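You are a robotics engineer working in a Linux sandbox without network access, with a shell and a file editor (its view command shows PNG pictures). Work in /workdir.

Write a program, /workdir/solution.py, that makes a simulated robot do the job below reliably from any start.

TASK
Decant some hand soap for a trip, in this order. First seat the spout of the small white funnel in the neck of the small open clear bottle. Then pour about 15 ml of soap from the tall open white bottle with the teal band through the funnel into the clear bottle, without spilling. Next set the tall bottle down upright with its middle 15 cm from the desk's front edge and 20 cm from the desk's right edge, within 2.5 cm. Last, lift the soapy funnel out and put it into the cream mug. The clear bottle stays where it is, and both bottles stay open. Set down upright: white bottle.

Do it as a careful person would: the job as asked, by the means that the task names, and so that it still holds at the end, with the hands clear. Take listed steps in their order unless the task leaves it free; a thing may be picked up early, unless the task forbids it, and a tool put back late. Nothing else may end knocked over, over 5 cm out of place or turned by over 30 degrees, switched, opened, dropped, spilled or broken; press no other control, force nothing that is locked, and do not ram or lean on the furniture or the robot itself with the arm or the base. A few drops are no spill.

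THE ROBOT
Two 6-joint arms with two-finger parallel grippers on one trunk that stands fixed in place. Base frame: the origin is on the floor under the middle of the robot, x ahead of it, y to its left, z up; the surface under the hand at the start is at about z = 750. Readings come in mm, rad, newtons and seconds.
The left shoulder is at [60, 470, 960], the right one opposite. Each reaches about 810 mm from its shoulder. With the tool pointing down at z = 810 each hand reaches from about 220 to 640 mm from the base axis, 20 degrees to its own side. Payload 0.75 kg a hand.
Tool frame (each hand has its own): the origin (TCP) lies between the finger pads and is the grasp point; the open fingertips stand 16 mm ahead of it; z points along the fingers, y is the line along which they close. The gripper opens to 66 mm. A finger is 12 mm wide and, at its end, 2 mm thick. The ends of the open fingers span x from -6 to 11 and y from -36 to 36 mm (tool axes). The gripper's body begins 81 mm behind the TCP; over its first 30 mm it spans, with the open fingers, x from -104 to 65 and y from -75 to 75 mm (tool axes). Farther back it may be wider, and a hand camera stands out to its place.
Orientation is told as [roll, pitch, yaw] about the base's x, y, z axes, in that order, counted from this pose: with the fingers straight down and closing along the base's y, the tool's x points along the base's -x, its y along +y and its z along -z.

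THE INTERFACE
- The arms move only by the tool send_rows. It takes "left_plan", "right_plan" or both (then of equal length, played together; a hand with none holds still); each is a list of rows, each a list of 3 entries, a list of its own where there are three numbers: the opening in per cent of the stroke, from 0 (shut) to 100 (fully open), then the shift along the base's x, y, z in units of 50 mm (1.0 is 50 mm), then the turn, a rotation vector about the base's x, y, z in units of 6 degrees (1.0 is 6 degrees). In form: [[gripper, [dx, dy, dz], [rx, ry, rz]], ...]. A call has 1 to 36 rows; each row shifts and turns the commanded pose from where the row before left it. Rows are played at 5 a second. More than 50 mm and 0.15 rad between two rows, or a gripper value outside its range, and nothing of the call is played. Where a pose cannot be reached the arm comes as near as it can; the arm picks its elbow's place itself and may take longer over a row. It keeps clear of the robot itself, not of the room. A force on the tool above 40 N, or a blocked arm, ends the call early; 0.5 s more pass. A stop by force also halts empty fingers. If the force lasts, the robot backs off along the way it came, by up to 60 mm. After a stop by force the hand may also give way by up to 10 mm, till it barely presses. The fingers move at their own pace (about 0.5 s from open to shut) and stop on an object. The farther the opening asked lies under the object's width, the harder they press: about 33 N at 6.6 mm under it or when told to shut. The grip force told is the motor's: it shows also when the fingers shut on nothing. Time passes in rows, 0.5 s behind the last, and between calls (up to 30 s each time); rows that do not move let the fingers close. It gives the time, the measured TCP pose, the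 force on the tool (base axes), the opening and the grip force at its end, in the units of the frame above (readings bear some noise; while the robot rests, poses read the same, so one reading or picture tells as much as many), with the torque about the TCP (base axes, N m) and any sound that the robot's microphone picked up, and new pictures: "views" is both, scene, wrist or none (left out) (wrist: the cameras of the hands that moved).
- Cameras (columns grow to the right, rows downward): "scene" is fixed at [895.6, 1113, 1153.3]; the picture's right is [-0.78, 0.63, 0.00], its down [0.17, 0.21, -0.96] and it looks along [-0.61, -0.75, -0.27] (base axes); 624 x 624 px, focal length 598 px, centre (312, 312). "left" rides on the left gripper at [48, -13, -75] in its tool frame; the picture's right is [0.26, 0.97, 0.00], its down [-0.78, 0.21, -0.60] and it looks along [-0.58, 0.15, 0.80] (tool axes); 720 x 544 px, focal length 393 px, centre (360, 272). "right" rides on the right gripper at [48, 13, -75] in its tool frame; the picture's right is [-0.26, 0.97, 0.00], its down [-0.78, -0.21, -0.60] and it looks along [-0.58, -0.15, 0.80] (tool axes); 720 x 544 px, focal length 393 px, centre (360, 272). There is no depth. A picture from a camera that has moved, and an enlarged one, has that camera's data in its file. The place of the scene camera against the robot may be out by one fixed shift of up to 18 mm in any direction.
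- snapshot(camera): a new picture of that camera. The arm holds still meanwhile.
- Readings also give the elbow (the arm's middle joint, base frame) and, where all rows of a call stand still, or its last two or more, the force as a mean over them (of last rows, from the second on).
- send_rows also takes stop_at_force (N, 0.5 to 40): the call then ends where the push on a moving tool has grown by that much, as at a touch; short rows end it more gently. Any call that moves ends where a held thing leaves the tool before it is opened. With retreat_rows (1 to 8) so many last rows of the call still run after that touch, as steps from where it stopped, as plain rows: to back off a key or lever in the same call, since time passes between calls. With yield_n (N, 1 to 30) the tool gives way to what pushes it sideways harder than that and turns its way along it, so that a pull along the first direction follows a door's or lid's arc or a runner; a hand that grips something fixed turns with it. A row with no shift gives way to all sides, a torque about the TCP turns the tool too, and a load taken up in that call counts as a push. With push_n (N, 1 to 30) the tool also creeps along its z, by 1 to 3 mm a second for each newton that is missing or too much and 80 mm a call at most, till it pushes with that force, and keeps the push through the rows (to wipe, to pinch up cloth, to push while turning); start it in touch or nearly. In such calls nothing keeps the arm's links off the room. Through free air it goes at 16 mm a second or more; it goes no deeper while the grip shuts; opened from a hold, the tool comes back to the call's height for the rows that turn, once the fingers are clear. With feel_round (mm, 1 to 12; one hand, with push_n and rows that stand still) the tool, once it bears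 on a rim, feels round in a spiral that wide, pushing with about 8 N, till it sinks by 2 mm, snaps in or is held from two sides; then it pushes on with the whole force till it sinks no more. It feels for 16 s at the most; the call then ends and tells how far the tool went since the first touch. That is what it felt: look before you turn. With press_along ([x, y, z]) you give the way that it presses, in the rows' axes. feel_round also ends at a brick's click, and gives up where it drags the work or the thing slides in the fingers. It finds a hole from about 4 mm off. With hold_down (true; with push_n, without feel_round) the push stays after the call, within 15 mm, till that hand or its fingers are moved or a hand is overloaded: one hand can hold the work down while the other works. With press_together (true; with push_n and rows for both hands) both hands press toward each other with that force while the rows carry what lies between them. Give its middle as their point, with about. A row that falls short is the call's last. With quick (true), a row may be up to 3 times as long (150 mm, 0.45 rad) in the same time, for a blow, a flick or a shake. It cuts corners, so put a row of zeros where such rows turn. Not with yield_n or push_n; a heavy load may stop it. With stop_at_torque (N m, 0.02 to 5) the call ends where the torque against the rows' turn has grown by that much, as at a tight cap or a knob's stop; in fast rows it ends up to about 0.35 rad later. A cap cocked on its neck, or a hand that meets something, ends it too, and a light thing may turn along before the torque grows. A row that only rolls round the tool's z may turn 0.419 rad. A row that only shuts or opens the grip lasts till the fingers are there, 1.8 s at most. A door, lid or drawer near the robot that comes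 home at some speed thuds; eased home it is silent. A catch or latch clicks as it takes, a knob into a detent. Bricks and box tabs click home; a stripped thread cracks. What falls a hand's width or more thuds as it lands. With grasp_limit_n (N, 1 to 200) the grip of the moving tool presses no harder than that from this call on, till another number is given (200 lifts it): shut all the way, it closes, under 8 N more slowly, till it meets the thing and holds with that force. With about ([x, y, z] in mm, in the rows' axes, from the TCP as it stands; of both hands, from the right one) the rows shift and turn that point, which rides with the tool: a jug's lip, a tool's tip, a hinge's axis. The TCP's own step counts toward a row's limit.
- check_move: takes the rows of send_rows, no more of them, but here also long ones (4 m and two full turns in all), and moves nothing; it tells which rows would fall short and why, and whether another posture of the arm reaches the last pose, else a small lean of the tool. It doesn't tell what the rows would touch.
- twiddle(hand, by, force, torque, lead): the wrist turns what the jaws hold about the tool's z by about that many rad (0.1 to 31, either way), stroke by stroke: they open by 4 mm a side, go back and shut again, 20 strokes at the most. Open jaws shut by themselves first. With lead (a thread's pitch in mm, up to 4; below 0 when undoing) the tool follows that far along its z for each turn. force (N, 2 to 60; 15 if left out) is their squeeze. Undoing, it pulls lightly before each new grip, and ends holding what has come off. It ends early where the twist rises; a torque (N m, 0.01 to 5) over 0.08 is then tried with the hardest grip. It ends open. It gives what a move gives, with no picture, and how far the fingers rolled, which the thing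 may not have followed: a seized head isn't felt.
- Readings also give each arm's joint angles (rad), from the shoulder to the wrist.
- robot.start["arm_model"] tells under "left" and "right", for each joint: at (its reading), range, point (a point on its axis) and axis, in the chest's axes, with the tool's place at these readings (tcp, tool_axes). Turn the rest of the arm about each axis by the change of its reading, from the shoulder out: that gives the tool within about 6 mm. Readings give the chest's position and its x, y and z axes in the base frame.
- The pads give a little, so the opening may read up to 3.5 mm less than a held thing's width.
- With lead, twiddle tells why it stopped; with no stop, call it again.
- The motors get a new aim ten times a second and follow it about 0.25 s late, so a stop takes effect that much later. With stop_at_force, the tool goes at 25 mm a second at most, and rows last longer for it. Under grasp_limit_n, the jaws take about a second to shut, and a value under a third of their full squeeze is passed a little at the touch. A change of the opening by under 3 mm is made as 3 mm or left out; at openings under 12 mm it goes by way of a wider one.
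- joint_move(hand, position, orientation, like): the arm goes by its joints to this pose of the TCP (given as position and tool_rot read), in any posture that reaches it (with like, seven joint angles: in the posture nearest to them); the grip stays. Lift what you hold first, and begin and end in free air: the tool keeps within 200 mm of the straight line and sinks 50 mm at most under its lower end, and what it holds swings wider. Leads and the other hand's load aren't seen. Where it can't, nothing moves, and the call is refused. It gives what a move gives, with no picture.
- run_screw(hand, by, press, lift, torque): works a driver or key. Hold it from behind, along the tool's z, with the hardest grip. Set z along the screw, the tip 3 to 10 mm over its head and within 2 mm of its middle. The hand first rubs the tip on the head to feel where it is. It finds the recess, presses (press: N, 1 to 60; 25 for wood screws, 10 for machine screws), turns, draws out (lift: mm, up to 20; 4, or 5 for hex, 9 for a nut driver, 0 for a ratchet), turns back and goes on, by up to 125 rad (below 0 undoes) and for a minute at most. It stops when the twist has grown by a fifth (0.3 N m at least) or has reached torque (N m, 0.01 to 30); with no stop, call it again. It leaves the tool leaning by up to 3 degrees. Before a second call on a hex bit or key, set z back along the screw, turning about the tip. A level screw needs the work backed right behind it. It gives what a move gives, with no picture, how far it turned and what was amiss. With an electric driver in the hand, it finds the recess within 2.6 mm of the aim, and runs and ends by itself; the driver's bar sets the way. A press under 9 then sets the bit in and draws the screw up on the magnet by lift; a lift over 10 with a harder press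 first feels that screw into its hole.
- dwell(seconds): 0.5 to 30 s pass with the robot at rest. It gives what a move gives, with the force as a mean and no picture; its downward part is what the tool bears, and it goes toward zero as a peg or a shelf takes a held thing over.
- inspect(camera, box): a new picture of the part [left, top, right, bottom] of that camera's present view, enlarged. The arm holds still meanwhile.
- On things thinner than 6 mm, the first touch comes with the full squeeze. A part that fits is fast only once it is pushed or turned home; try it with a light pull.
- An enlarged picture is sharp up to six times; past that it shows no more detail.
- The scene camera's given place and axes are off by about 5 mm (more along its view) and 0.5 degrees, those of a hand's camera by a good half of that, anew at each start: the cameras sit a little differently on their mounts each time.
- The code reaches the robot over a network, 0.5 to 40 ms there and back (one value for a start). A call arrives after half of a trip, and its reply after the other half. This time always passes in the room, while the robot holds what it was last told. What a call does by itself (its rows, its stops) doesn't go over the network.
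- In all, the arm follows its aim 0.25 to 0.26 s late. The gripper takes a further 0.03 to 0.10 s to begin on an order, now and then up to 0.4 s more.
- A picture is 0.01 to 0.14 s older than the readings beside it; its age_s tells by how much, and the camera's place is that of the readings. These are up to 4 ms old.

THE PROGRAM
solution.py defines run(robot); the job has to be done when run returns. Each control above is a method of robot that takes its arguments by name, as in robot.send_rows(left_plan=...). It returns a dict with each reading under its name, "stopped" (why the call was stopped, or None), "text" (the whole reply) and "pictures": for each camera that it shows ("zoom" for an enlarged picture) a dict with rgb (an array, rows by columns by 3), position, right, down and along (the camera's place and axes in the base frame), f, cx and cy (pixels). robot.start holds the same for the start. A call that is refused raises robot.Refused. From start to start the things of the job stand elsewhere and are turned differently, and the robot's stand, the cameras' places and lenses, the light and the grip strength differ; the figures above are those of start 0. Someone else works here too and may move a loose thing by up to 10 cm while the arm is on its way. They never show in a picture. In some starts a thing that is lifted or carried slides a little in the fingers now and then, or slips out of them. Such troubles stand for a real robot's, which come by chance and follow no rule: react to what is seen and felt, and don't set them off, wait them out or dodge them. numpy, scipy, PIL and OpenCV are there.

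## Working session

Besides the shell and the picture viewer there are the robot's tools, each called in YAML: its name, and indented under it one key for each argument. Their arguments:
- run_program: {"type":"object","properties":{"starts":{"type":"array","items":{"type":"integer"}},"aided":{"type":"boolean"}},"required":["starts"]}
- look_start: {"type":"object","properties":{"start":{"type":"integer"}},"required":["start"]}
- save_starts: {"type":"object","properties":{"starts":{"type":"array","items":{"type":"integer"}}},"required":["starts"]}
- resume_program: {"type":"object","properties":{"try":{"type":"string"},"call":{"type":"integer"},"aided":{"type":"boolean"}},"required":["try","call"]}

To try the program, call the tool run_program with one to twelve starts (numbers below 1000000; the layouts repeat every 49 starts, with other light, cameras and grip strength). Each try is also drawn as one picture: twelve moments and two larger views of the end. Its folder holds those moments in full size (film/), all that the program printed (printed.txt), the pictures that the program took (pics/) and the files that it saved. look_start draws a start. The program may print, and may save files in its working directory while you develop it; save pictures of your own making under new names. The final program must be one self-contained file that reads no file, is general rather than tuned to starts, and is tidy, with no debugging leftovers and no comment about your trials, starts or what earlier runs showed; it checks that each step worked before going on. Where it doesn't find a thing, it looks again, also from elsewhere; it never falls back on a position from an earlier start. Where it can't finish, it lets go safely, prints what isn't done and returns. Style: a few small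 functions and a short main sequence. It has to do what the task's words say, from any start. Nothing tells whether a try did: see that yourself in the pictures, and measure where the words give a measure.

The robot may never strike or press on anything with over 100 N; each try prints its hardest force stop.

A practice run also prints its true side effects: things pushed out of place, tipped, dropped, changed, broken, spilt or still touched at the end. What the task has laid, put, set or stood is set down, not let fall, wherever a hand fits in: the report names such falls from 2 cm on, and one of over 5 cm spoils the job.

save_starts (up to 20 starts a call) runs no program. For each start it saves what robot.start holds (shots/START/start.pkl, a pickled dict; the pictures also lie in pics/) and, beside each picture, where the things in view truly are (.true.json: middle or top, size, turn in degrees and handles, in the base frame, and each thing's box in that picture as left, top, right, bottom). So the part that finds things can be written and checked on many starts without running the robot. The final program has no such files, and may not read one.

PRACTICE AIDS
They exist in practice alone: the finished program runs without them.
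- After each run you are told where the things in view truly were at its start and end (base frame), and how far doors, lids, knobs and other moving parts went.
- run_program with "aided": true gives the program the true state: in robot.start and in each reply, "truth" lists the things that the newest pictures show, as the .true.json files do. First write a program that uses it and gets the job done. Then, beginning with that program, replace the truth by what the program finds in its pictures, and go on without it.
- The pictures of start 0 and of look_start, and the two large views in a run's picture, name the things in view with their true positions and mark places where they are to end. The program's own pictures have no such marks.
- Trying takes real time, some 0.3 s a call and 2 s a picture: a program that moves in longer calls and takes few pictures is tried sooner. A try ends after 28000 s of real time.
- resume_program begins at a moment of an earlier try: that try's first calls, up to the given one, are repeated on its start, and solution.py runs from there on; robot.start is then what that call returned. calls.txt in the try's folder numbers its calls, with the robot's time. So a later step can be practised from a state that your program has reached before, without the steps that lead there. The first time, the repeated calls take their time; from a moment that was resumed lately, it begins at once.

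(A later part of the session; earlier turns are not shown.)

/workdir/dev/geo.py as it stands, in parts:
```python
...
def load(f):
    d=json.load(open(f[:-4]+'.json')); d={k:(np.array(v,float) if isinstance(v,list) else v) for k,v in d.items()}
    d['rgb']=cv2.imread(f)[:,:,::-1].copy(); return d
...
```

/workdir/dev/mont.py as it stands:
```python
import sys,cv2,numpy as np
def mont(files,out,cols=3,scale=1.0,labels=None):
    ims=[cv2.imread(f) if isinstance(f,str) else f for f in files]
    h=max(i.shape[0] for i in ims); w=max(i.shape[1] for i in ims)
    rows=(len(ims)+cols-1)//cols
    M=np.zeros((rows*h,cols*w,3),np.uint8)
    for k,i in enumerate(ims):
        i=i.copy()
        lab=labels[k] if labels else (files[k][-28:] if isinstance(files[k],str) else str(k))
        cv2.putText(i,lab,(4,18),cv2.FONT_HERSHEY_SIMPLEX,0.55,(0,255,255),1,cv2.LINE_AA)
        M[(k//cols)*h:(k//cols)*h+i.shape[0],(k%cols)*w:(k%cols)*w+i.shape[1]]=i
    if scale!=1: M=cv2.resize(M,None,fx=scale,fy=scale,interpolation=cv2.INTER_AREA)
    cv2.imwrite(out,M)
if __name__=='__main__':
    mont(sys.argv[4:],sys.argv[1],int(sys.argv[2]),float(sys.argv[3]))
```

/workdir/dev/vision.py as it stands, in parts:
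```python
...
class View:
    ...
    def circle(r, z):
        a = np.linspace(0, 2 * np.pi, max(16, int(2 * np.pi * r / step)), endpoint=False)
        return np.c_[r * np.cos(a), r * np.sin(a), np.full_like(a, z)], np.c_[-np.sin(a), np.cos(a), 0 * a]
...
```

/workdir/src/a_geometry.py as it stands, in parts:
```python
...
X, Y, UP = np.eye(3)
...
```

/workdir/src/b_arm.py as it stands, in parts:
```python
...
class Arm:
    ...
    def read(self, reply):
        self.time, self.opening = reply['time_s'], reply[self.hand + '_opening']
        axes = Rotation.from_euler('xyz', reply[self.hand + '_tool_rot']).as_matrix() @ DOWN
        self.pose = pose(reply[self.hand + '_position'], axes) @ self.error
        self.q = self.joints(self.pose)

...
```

View /workdir/dev/m.png

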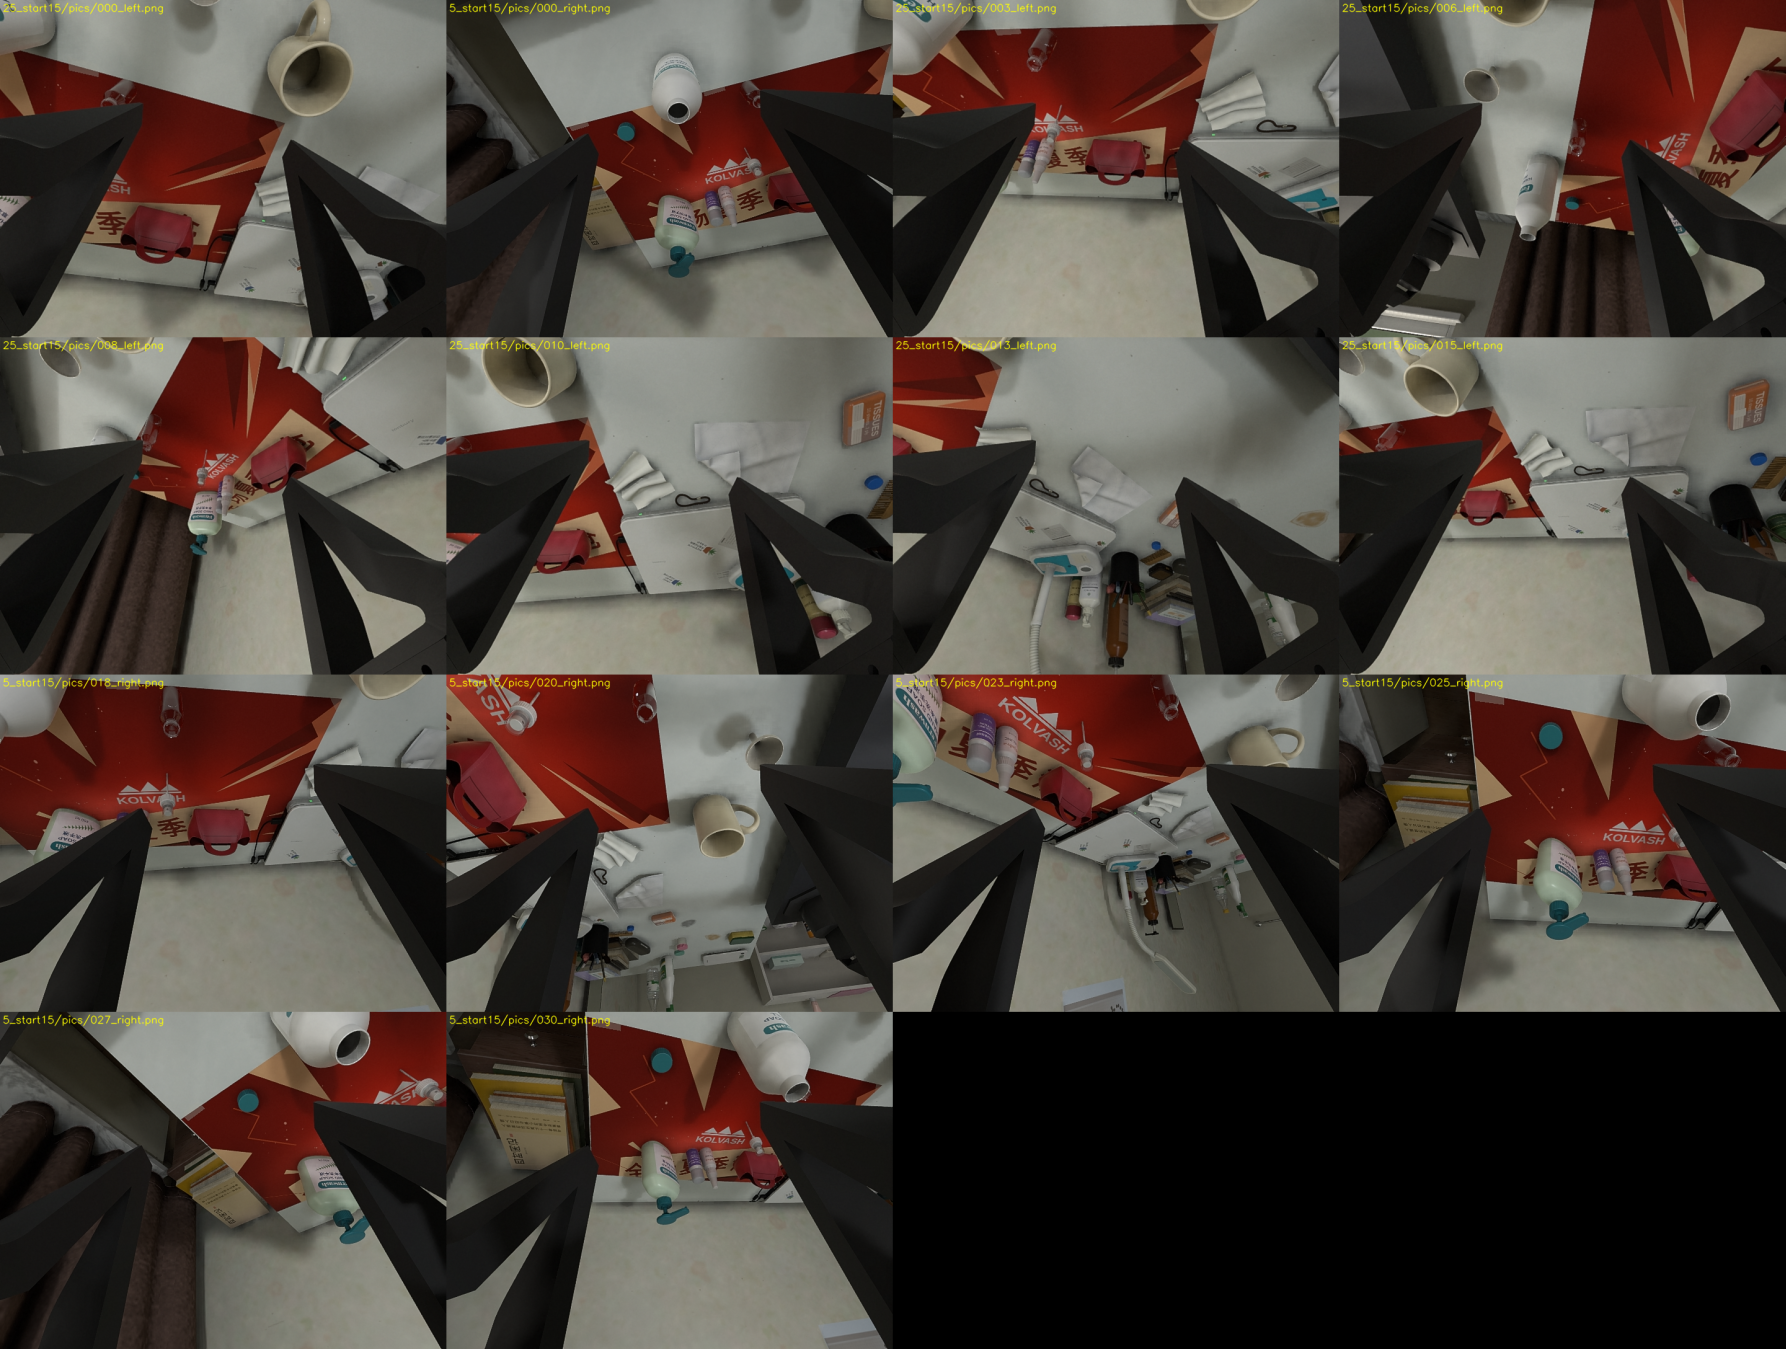

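```bash
cd /workdir; cat > dev/g1.py <<'E'
import pickle,numpy as np,cv2,sys
sys.path.insert(0,'dev')
from mont import mont
ims=[]
for s in (15,21):
    log=pickle.load(open(f'runs/025_start{s}/log.pkl','rb'))
    for h in ('left','right'):
        g=np.array([l['pic']['rgb'].max(-1) for l in log if l['hand']==h]).astype(np.float32)
        g/=np.percentile(g,90,axis=(1,2))[:,None,None]
        m=np.sort(g,0)[-2]
        ims.append(cv2.cvtColor(np.clip(255*m**0.6,0,255).astype(np.uint8),cv2.COLOR_GRAY2BGR))
        l=[l for l in log if l['hand']==h][2]; p=l['pic']; P=l['pose']
        print(h,l['opening'],p['f'],p['cx'],p['cy'],(P[:3,:3].T@(p['position']-P[:3,3])).round(2),(P[:3,:3].T@np.array([p['right'],p['down'],p['along']]).T).T.round(4).tolist())
mont(ims,'dev/m.png',2,1.2)
E
python3 dev/g1.py
```

```text
left 65.9 393.2 360.0 272.0 [ 48.69 -12.64 -74.92] [[0.2548, 0.9671, -0.0016], [-0.7758, 0.2035, -0.5974], [-0.5773, 0.1534, 0.802]]
right 65.9 393.2 360.0 272.0 [ 48.92  12.67 -74.58] [[-0.256, 0.9667, 0.001], [-0.7756, -0.2048, -0.5972], [-0.577, -0.1537, 0.8021]]
left 66.0 393.2 360.0 272.0 [ 48.3  -13.2  -74.99] [[0.2538, 0.9672, 0.0002], [-0.7767, 0.204, -0.596], [-0.5765, 0.1512, 0.803]]
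right 66.0 393.2 360.0 272.0 [ 48.31  12.51 -74.58] [[-0.2566, 0.9665, 0.0002], [-0.7755, -0.2057, -0.5969], [-0.5769, -0.1533, 0.8023]]
```

View /workdir/dev/m.png

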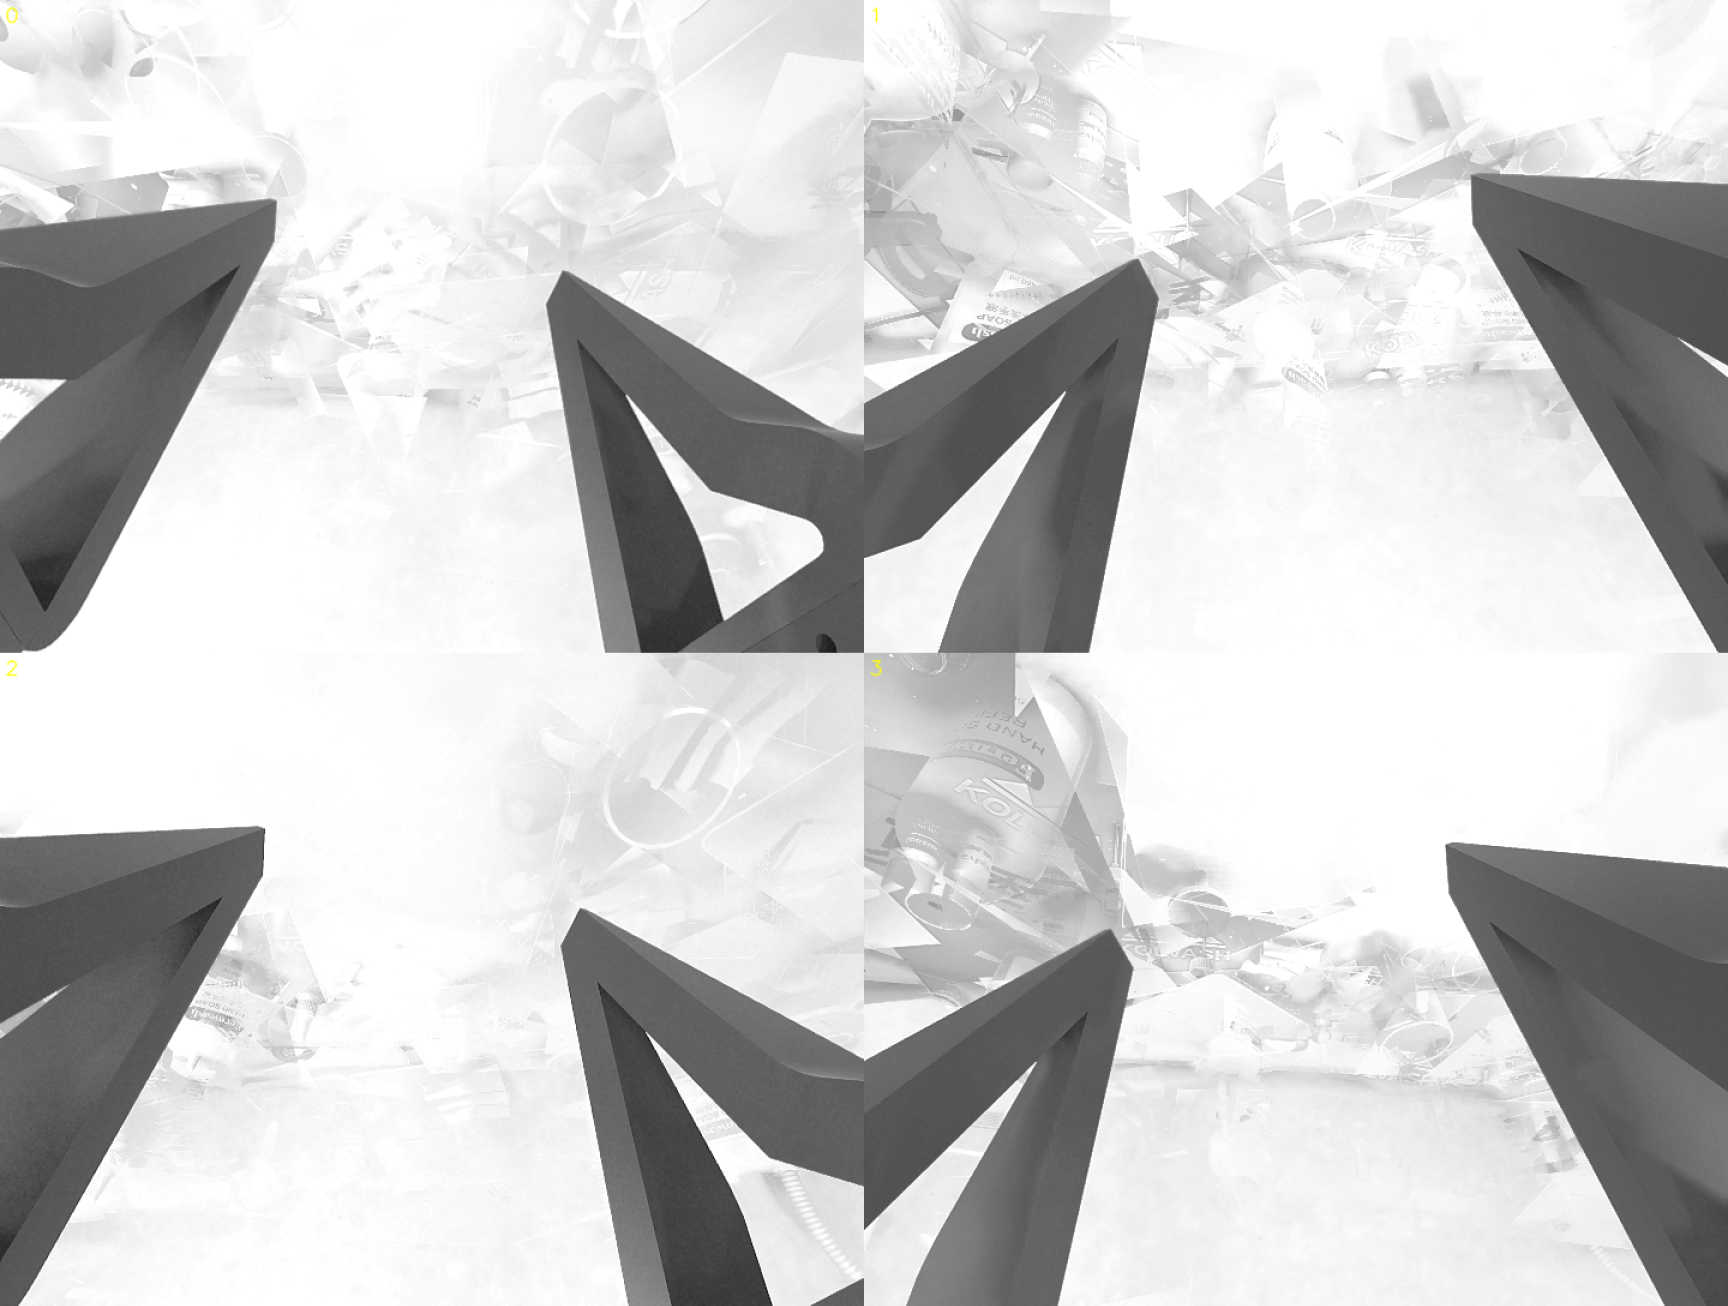

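```bash
cd /workdir; cat > dev/g2.py <<'E'
import pickle,numpy as np,cv2,sys,glob
sys.path.insert(0,'dev')
from mont import mont
from scipy.optimize import least_squares
from scipy.ndimage import map_coordinates
from scipy.spatial.transform import Rotation as Ro
np.set_printoptions(precision=2,suppress=True,linewidth=200)
D=[]
for f in sorted(glob.glob('runs/025_*/log.pkl')):
    log=pickle.load(open(f,'rb'))
    for h in ('left','right'):
        L=[l for l in log if l['hand']==h]
        g=np.array([l['pic']['rgb'].max(-1) for l in L]).astype(np.float32)
        g/=np.percentile(g,90,axis=(1,2))[:,None,None]
        m=cv2.GaussianBlur(np.minimum(g.max(0),.7),(0,0),0.7); b=(m<0.45).astype(np.uint8)
        sd=cv2.GaussianBlur(cv2.distanceTransform(b,cv2.DIST_L2,5)-cv2.distanceTransform(1-b,cv2.DIST_L2,5),(0,0),1)
        T=np.mean([l['pose'][:3,:3].T@(l['pic']['position']-l['pose'][:3,3]) for l in L],0)
        R=Ro.from_matrix([l['pose'][:3,:3].T@np.array([l['pic'][k] for k in ('right','down','along')]).T for l in L]).mean().as_matrix()
        D.append((h,sd,T,R,np.mean([l['opening'] for l in L]),m,f))
def model(p,o):
    w1,w2,t,k1,k2,m=p; d=np.linspace(2,30,10)[:,None]; s=np.linspace(.15,.85,8)[:,None]
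    one=np.vstack([np.array([w1,t,16])+d*[k1,m,-1],np.array([w1,0,16])*s+np.array([-w2,0,16])*(1-s),np.array([-w2,0,16])+d*[-k2,0,-1]])+[0,o/2,0]
    return np.vstack([one,one*[1,-1,1]])
def res(p,x,d,rot=np.zeros(3)):
    c=(model(p,d[4])-d[2]-x)@d[3]@Ro.from_rotvec(rot).as_matrix(); u=393.2*c[:,:2]/c[:,2:]+[359.5,271.5]
    return map_coordinates(d[1],u.T[::-1],order=1,mode='nearest')
p0=np.array([6,6,1,.3,.3,.4]); n=len(D)
x0=np.array([least_squares(lambda x:np.r_[res(p0,x,d),x/3],np.zeros(3),loss='soft_l1').x for d in D])
r=least_squares(lambda v:np.concatenate([res(v[:6],v[6+3*i:9+3*i],d) for i,d in enumerate(D)]+[v[6:]/3]),np.r_[p0,x0.ravel()],loss='soft_l1',diff_step=None)
print(r.x[:6].round(3),np.median(abs(r.fun[:-3*n]))); X=r.x[6:].reshape(n,3)
for d,x in zip(D,X):
    rr=least_squares(lambda v:np.r_[res(r.x[:6],v[:3],d,v[3:]),v[:3]/3,v[3:]/.005*.5],np.r_[x,0,0,0])
    print(d[6][9:16],d[0],d[2],x,np.std(res(r.x[:6],x,d)).round(2),rr.x[:3],np.degrees(rr.x[3:]),np.std(rr.fun[:-6]).round(2))
print(X.mean(0),X.std(0))
E
python3 dev/g2.py
```

```text
[7.08 2.76 0.84 0.2  0.19 0.45] 0.7456026375293732
start0/ left [ 48.45 -13.19 -74.96] [-1.37  0.16  0.38] 1.26 [-1.49  0.19  0.29] [ 0.1   0.01 -0.03] 1.24
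start0/ right [ 47.94  12.91 -74.32] [-0.62 -0.39  0.65] 1.24 [-0.4  -0.46  0.67] [-0.13  0.07  0.2 ] 1.14
start12 left [ 48.54 -12.72 -74.93] [-1.6  -0.38  2.32] 1.67 [-1.93 -0.16  3.27] [ 0.11 -0.09 -0.48] 1.14
start12 right [ 48.18  12.49 -74.4 ] [ 0.52 -0.73  0.92] 1.17 [ 0.4  -0.83  0.98] [0.08 0.01 0.08] 1.11
start15 left [ 48.22 -12.37 -74.75] [ 4.26  1.63 -5.32] 1.15 [ 4.17  2.23 -5.32] [ 0.14 -0.26 -0.16] 0.99
start15 right [ 48.59  12.54 -74.56] [-5.3  -2.92  5.44] 1.12 [-5.16 -5.34  5.19] [0.32 1.33 0.29] 0.39
start21 left [ 48.62 -12.71 -75.01] [-3.29  3.05  0.51] 1.28 [-3.53  4.9   0.54] [ 0.42 -0.93 -0.35] 0.63
start21 right [ 48.14  12.68 -74.47] [-3.86  2.19  7.69] 2.02 [-3.79  1.19  8.44] [-0.02  0.64  0.52] 1.25
start27 left [ 48.68 -12.89 -75.04] [-4.99  0.52  3.27] 1.54 [-5.54  0.91  3.58] [ 0.41 -0.15 -0.33] 1.03
start27 right [ 48.14  12.76 -74.28] [-1.38  3.81  1.1 ] 1.9 [-0.97  3.26  0.54] [-0.02  0.44  0.48] 1.38
start3/ left [ 47.81 -12.34 -74.93] [-5.53  0.97  4.58] 1.17 [-5.49  1.14  4.65] [-0.02 -0.08 -0.06] 1.11
start3/ right [ 48.7   12.7  -74.45] [-0.24  0.03  0.66] 1.21 [-0.3  -0.12  0.75] [0.04 0.07 0.15] 1.12
start39 left [ 48.77 -12.95 -75.14] [-1.48 -0.5  -4.67] 1.26 [-1.25 -0.46 -4.55] [-0.17 -0.04 -0.08] 1.21
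start39 right [ 47.83  12.54 -74.33] [-0.62  1.63 -1.77] 1.46 [-0.54  1.6  -1.81] [-0.03  0.04  0.24] 1.35
start9/ left [ 48.6  -12.63 -74.97] [-4.61 -3.22  0.45] 1.61 [-5.09 -2.77  0.27] [ 0.38 -0.13  0.17] 1.47
start9/ right [ 48.16  12.42 -74.53] [-2.39 -0.14 -1.15] 1.49 [-2.1  -0.14 -1.15] [-0.18  0.05  0.39] 1.18
[-2.03  0.36  0.94] [2.48 1.82 3.26]
```

```bash
cd /workdir; cat >> dev/g2.py <<'E'
print(np.mean([res(r.x[:6],x,d) for d,x in zip(D,X) if d[0]=='left'],0).round(1))
print(np.mean([res(r.x[:6],x,d) for d,x in zip(D,X) if d[0]=='right'],0).round(1))
ims=[]
for i in (4,5):
    d=D[i]; log=pickle.load(open(d[6],'rb')); g=np.max([l['pic']['rgb'] for l in log if l['hand']==d[0]],0)
    im=cv2.resize((255*(g[...,::-1]/255.)**.6).astype(np.uint8),None,fx=4,fy=4,interpolation=cv2.INTER_CUBIC)
    c=(model(r.x[:6],d[4])-d[2]-X[i])@d[3]; u=(393.2*c[:,:2]/c[:,2:]+[360,272])*4
    for q in u: cv2.circle(im,tuple(int(v) for v in q),2,(0,255,0),-1)
    for k in (14,42):
        x,y=u[k].astype(int); ims.append(im[y-150:y+350,x-350:x+350])
mont(ims,'dev/m.png',2,1)
E
python3 dev/g2.py | tail -4
```

```text
[-0.3 -0.4 -0.3 -0.3 -0.2 -0.2 -0.2  0.   0.1 -0.1 -1.3 -1.3 -1.3 -1.3 -1.3 -1.3 -1.3 -1.2 -0.5 -0.3 -0.2  0.1  0.2  0.5  0.5  0.7  0.9  1.2  0.2  0.1  0.3  0.3  0.1 -0.3 -0.1 -0.1 -0.2 -0.4  0.8
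  0.6  1.   0.9  0.7  0.6  0.8  0.8  0.7  0.1 -0.5 -1.1 -1.7 -2.3 -2.8 -3.4 -4.1 -4.8]
[ 0.2  0.3  0.2  0.3  0.5  0.2  0.5  0.4  0.2  0.4  1.9  1.6  1.7  1.6  1.7  1.6  1.7  1.5  1.3  0.8  0.1 -0.7 -1.2 -1.9 -2.5 -3.2 -3.9 -4.6 -0.4 -0.5 -0.3 -0.4 -0.3 -0.2 -0.2 -0.2 -0.1 -0.2 -1.2
 -1.2 -1.3 -1.3 -1.3 -1.3 -1.3 -1.3 -0.2 -0.2  0.1  0.3  0.5  0.8  1.1  1.3  1.4  1.7]
```

View /workdir/dev/m.png

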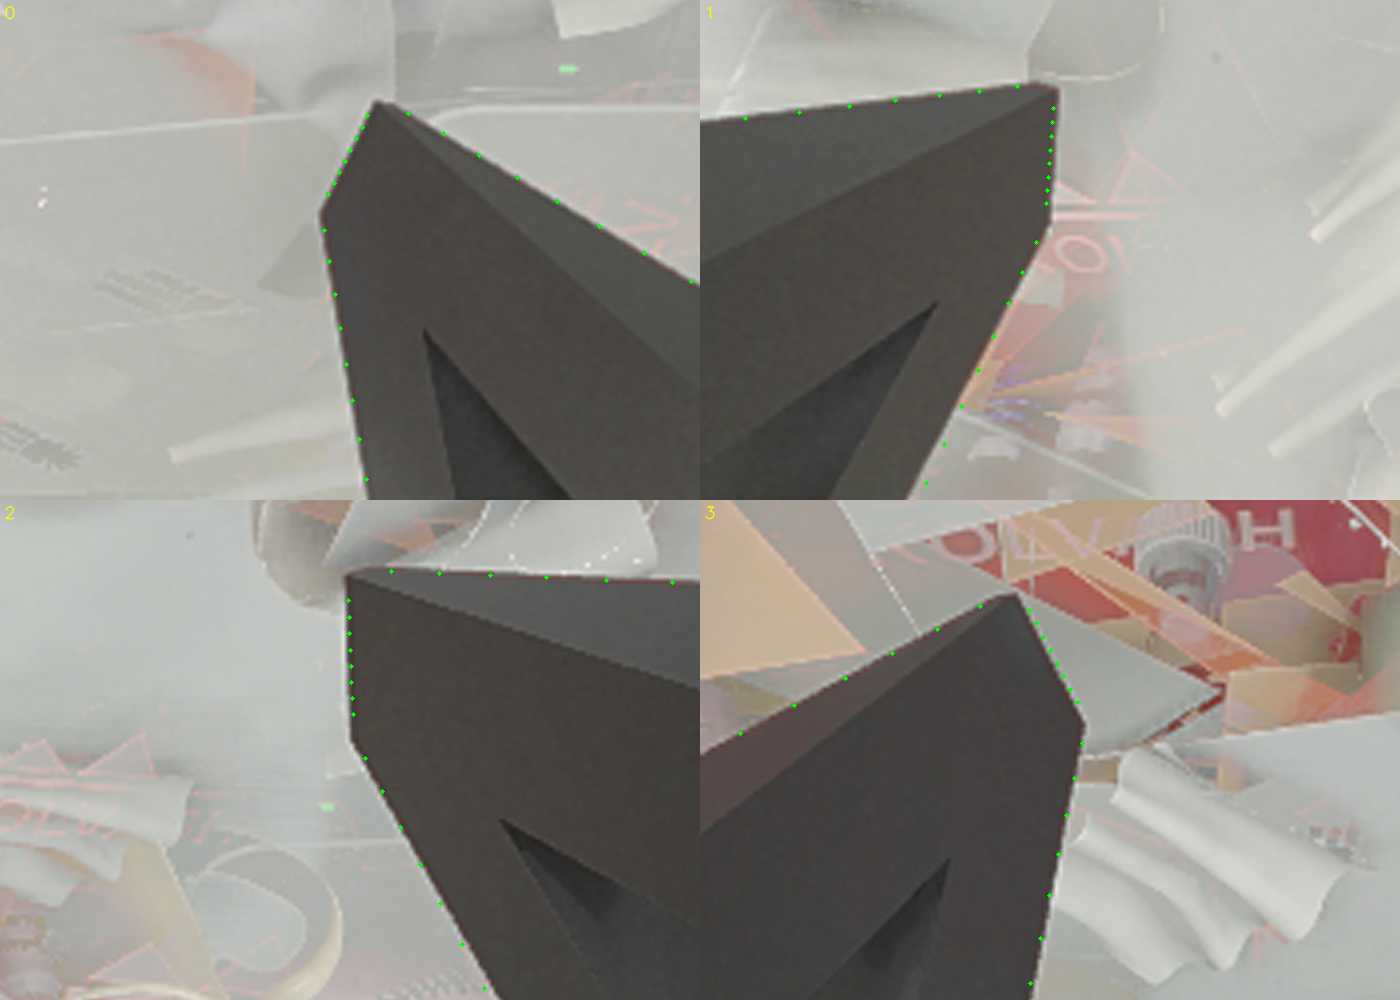

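```bash
cd /workdir; python3 - <<'E'
s=open('dev/g2.py').read().split("def model")[0]
s+='''
def model(p,o):
    w1,w2,t,k1,k2,m,n,y0=p; d=np.linspace(2,30,10)[:,None]; s=np.linspace(.15,.85,8)[:,None]
    one=np.vstack([np.array([w1,t,16])+d*[k1,m,-1],np.array([w1,0,16])*s+np.array([-w2,0,16])*(1-s),np.array([-w2,0,16])+d*[-k2,n,-1]])+[0,o/2+y0,0]
    return np.vstack([one,one*[1,-1,1]])
def res(p,x,d):
    c=(model(p,d[4])-d[2]-x[:3])@d[3]@Ro.from_rotvec(x[3:]/500).as_matrix(); u=393.2*c[:,:2]/c[:,2:]+[359.5,271.5]
    return map_coordinates(d[1],u.T[::-1],order=1,mode='nearest')
p0=np.array([9,1,1,.2,.2,.45,0.03,0]); n=len(D)
x0=np.array([least_squares(lambda x:np.r_[res(p0,x,d),x/3],np.zeros(6),loss='soft_l1').x for d in D])
r=least_squares(lambda v:np.concatenate([res(v[:8],v[8+6*i:14+6*i],d) for i,d in enumerate(D)]+[v[8:]/3,v[7:8]*3]),np.r_[p0,x0.ravel()],loss='soft_l1')
print(r.x[:8].round(3),np.median(abs(r.fun[:-6*n]))); X=r.x[8:].reshape(n,6)
for d,x in zip(D,X): print(d[6][9:16],d[0],x,np.std(res(r.x[:8],x,d)).round(2))
print(X.mean(0),X.std(0))
'''
open('dev/g3.py','w').write(s)
E
python3 dev/g3.py
```

```text
[ 9.04  0.9   1.14  0.2   0.34  0.44  0.09 -0.02] 0.2033051997423172
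start0/ left [ 0.55 -0.09  0.3   0.62  0.44  0.5 ] 0.28
start0/ right [ 1.4  -0.37  0.55  0.5   0.8   0.83] 0.24
start12 left [ 0.14 -0.53  3.47  0.05 -0.01 -3.41] 0.34
start12 right [ 2.49 -0.74  1.1   0.25  0.48  0.03] 0.22
start15 left [ 6.29  1.14 -5.34 -0.16  1.57 -0.94] 0.31
start15 right [-3.21 -2.83  5.64 -0.6   0.4   1.19] 0.26
start21 left [-1.32  2.97  1.05 -0.35 -0.37 -2.15] 0.32
start21 right [-1.95  1.92  8.54 -0.07  2.96  3.12] 0.31
start27 left [-3.07  0.58  3.76  0.29 -1.45 -2.19] 0.36
start27 right [0.7  4.23 0.05 1.68 0.19 2.39] 0.25
start3/ left [-3.6   0.36  4.81 -0.46  2.23  0.1 ] 0.48
start3/ right [ 1.55  0.57  0.59  0.99 -1.9   0.21] 0.23
start39 left [ 0.53 -0.54 -4.5  -0.06 -0.47 -0.08] 0.33
start39 right [ 1.48  1.7  -2.22  0.6   0.77  0.94] 0.28
start9/ left [-2.65 -3.38  0.54 -0.13  0.05  2.12] 0.32
start9/ right [-0.26 -0.01 -1.15 -0.48  0.5   2.33] 0.28
[-0.06  0.31  1.07  0.17  0.39  0.31] [2.48 1.84 3.48 0.58 1.17 1.75]
```

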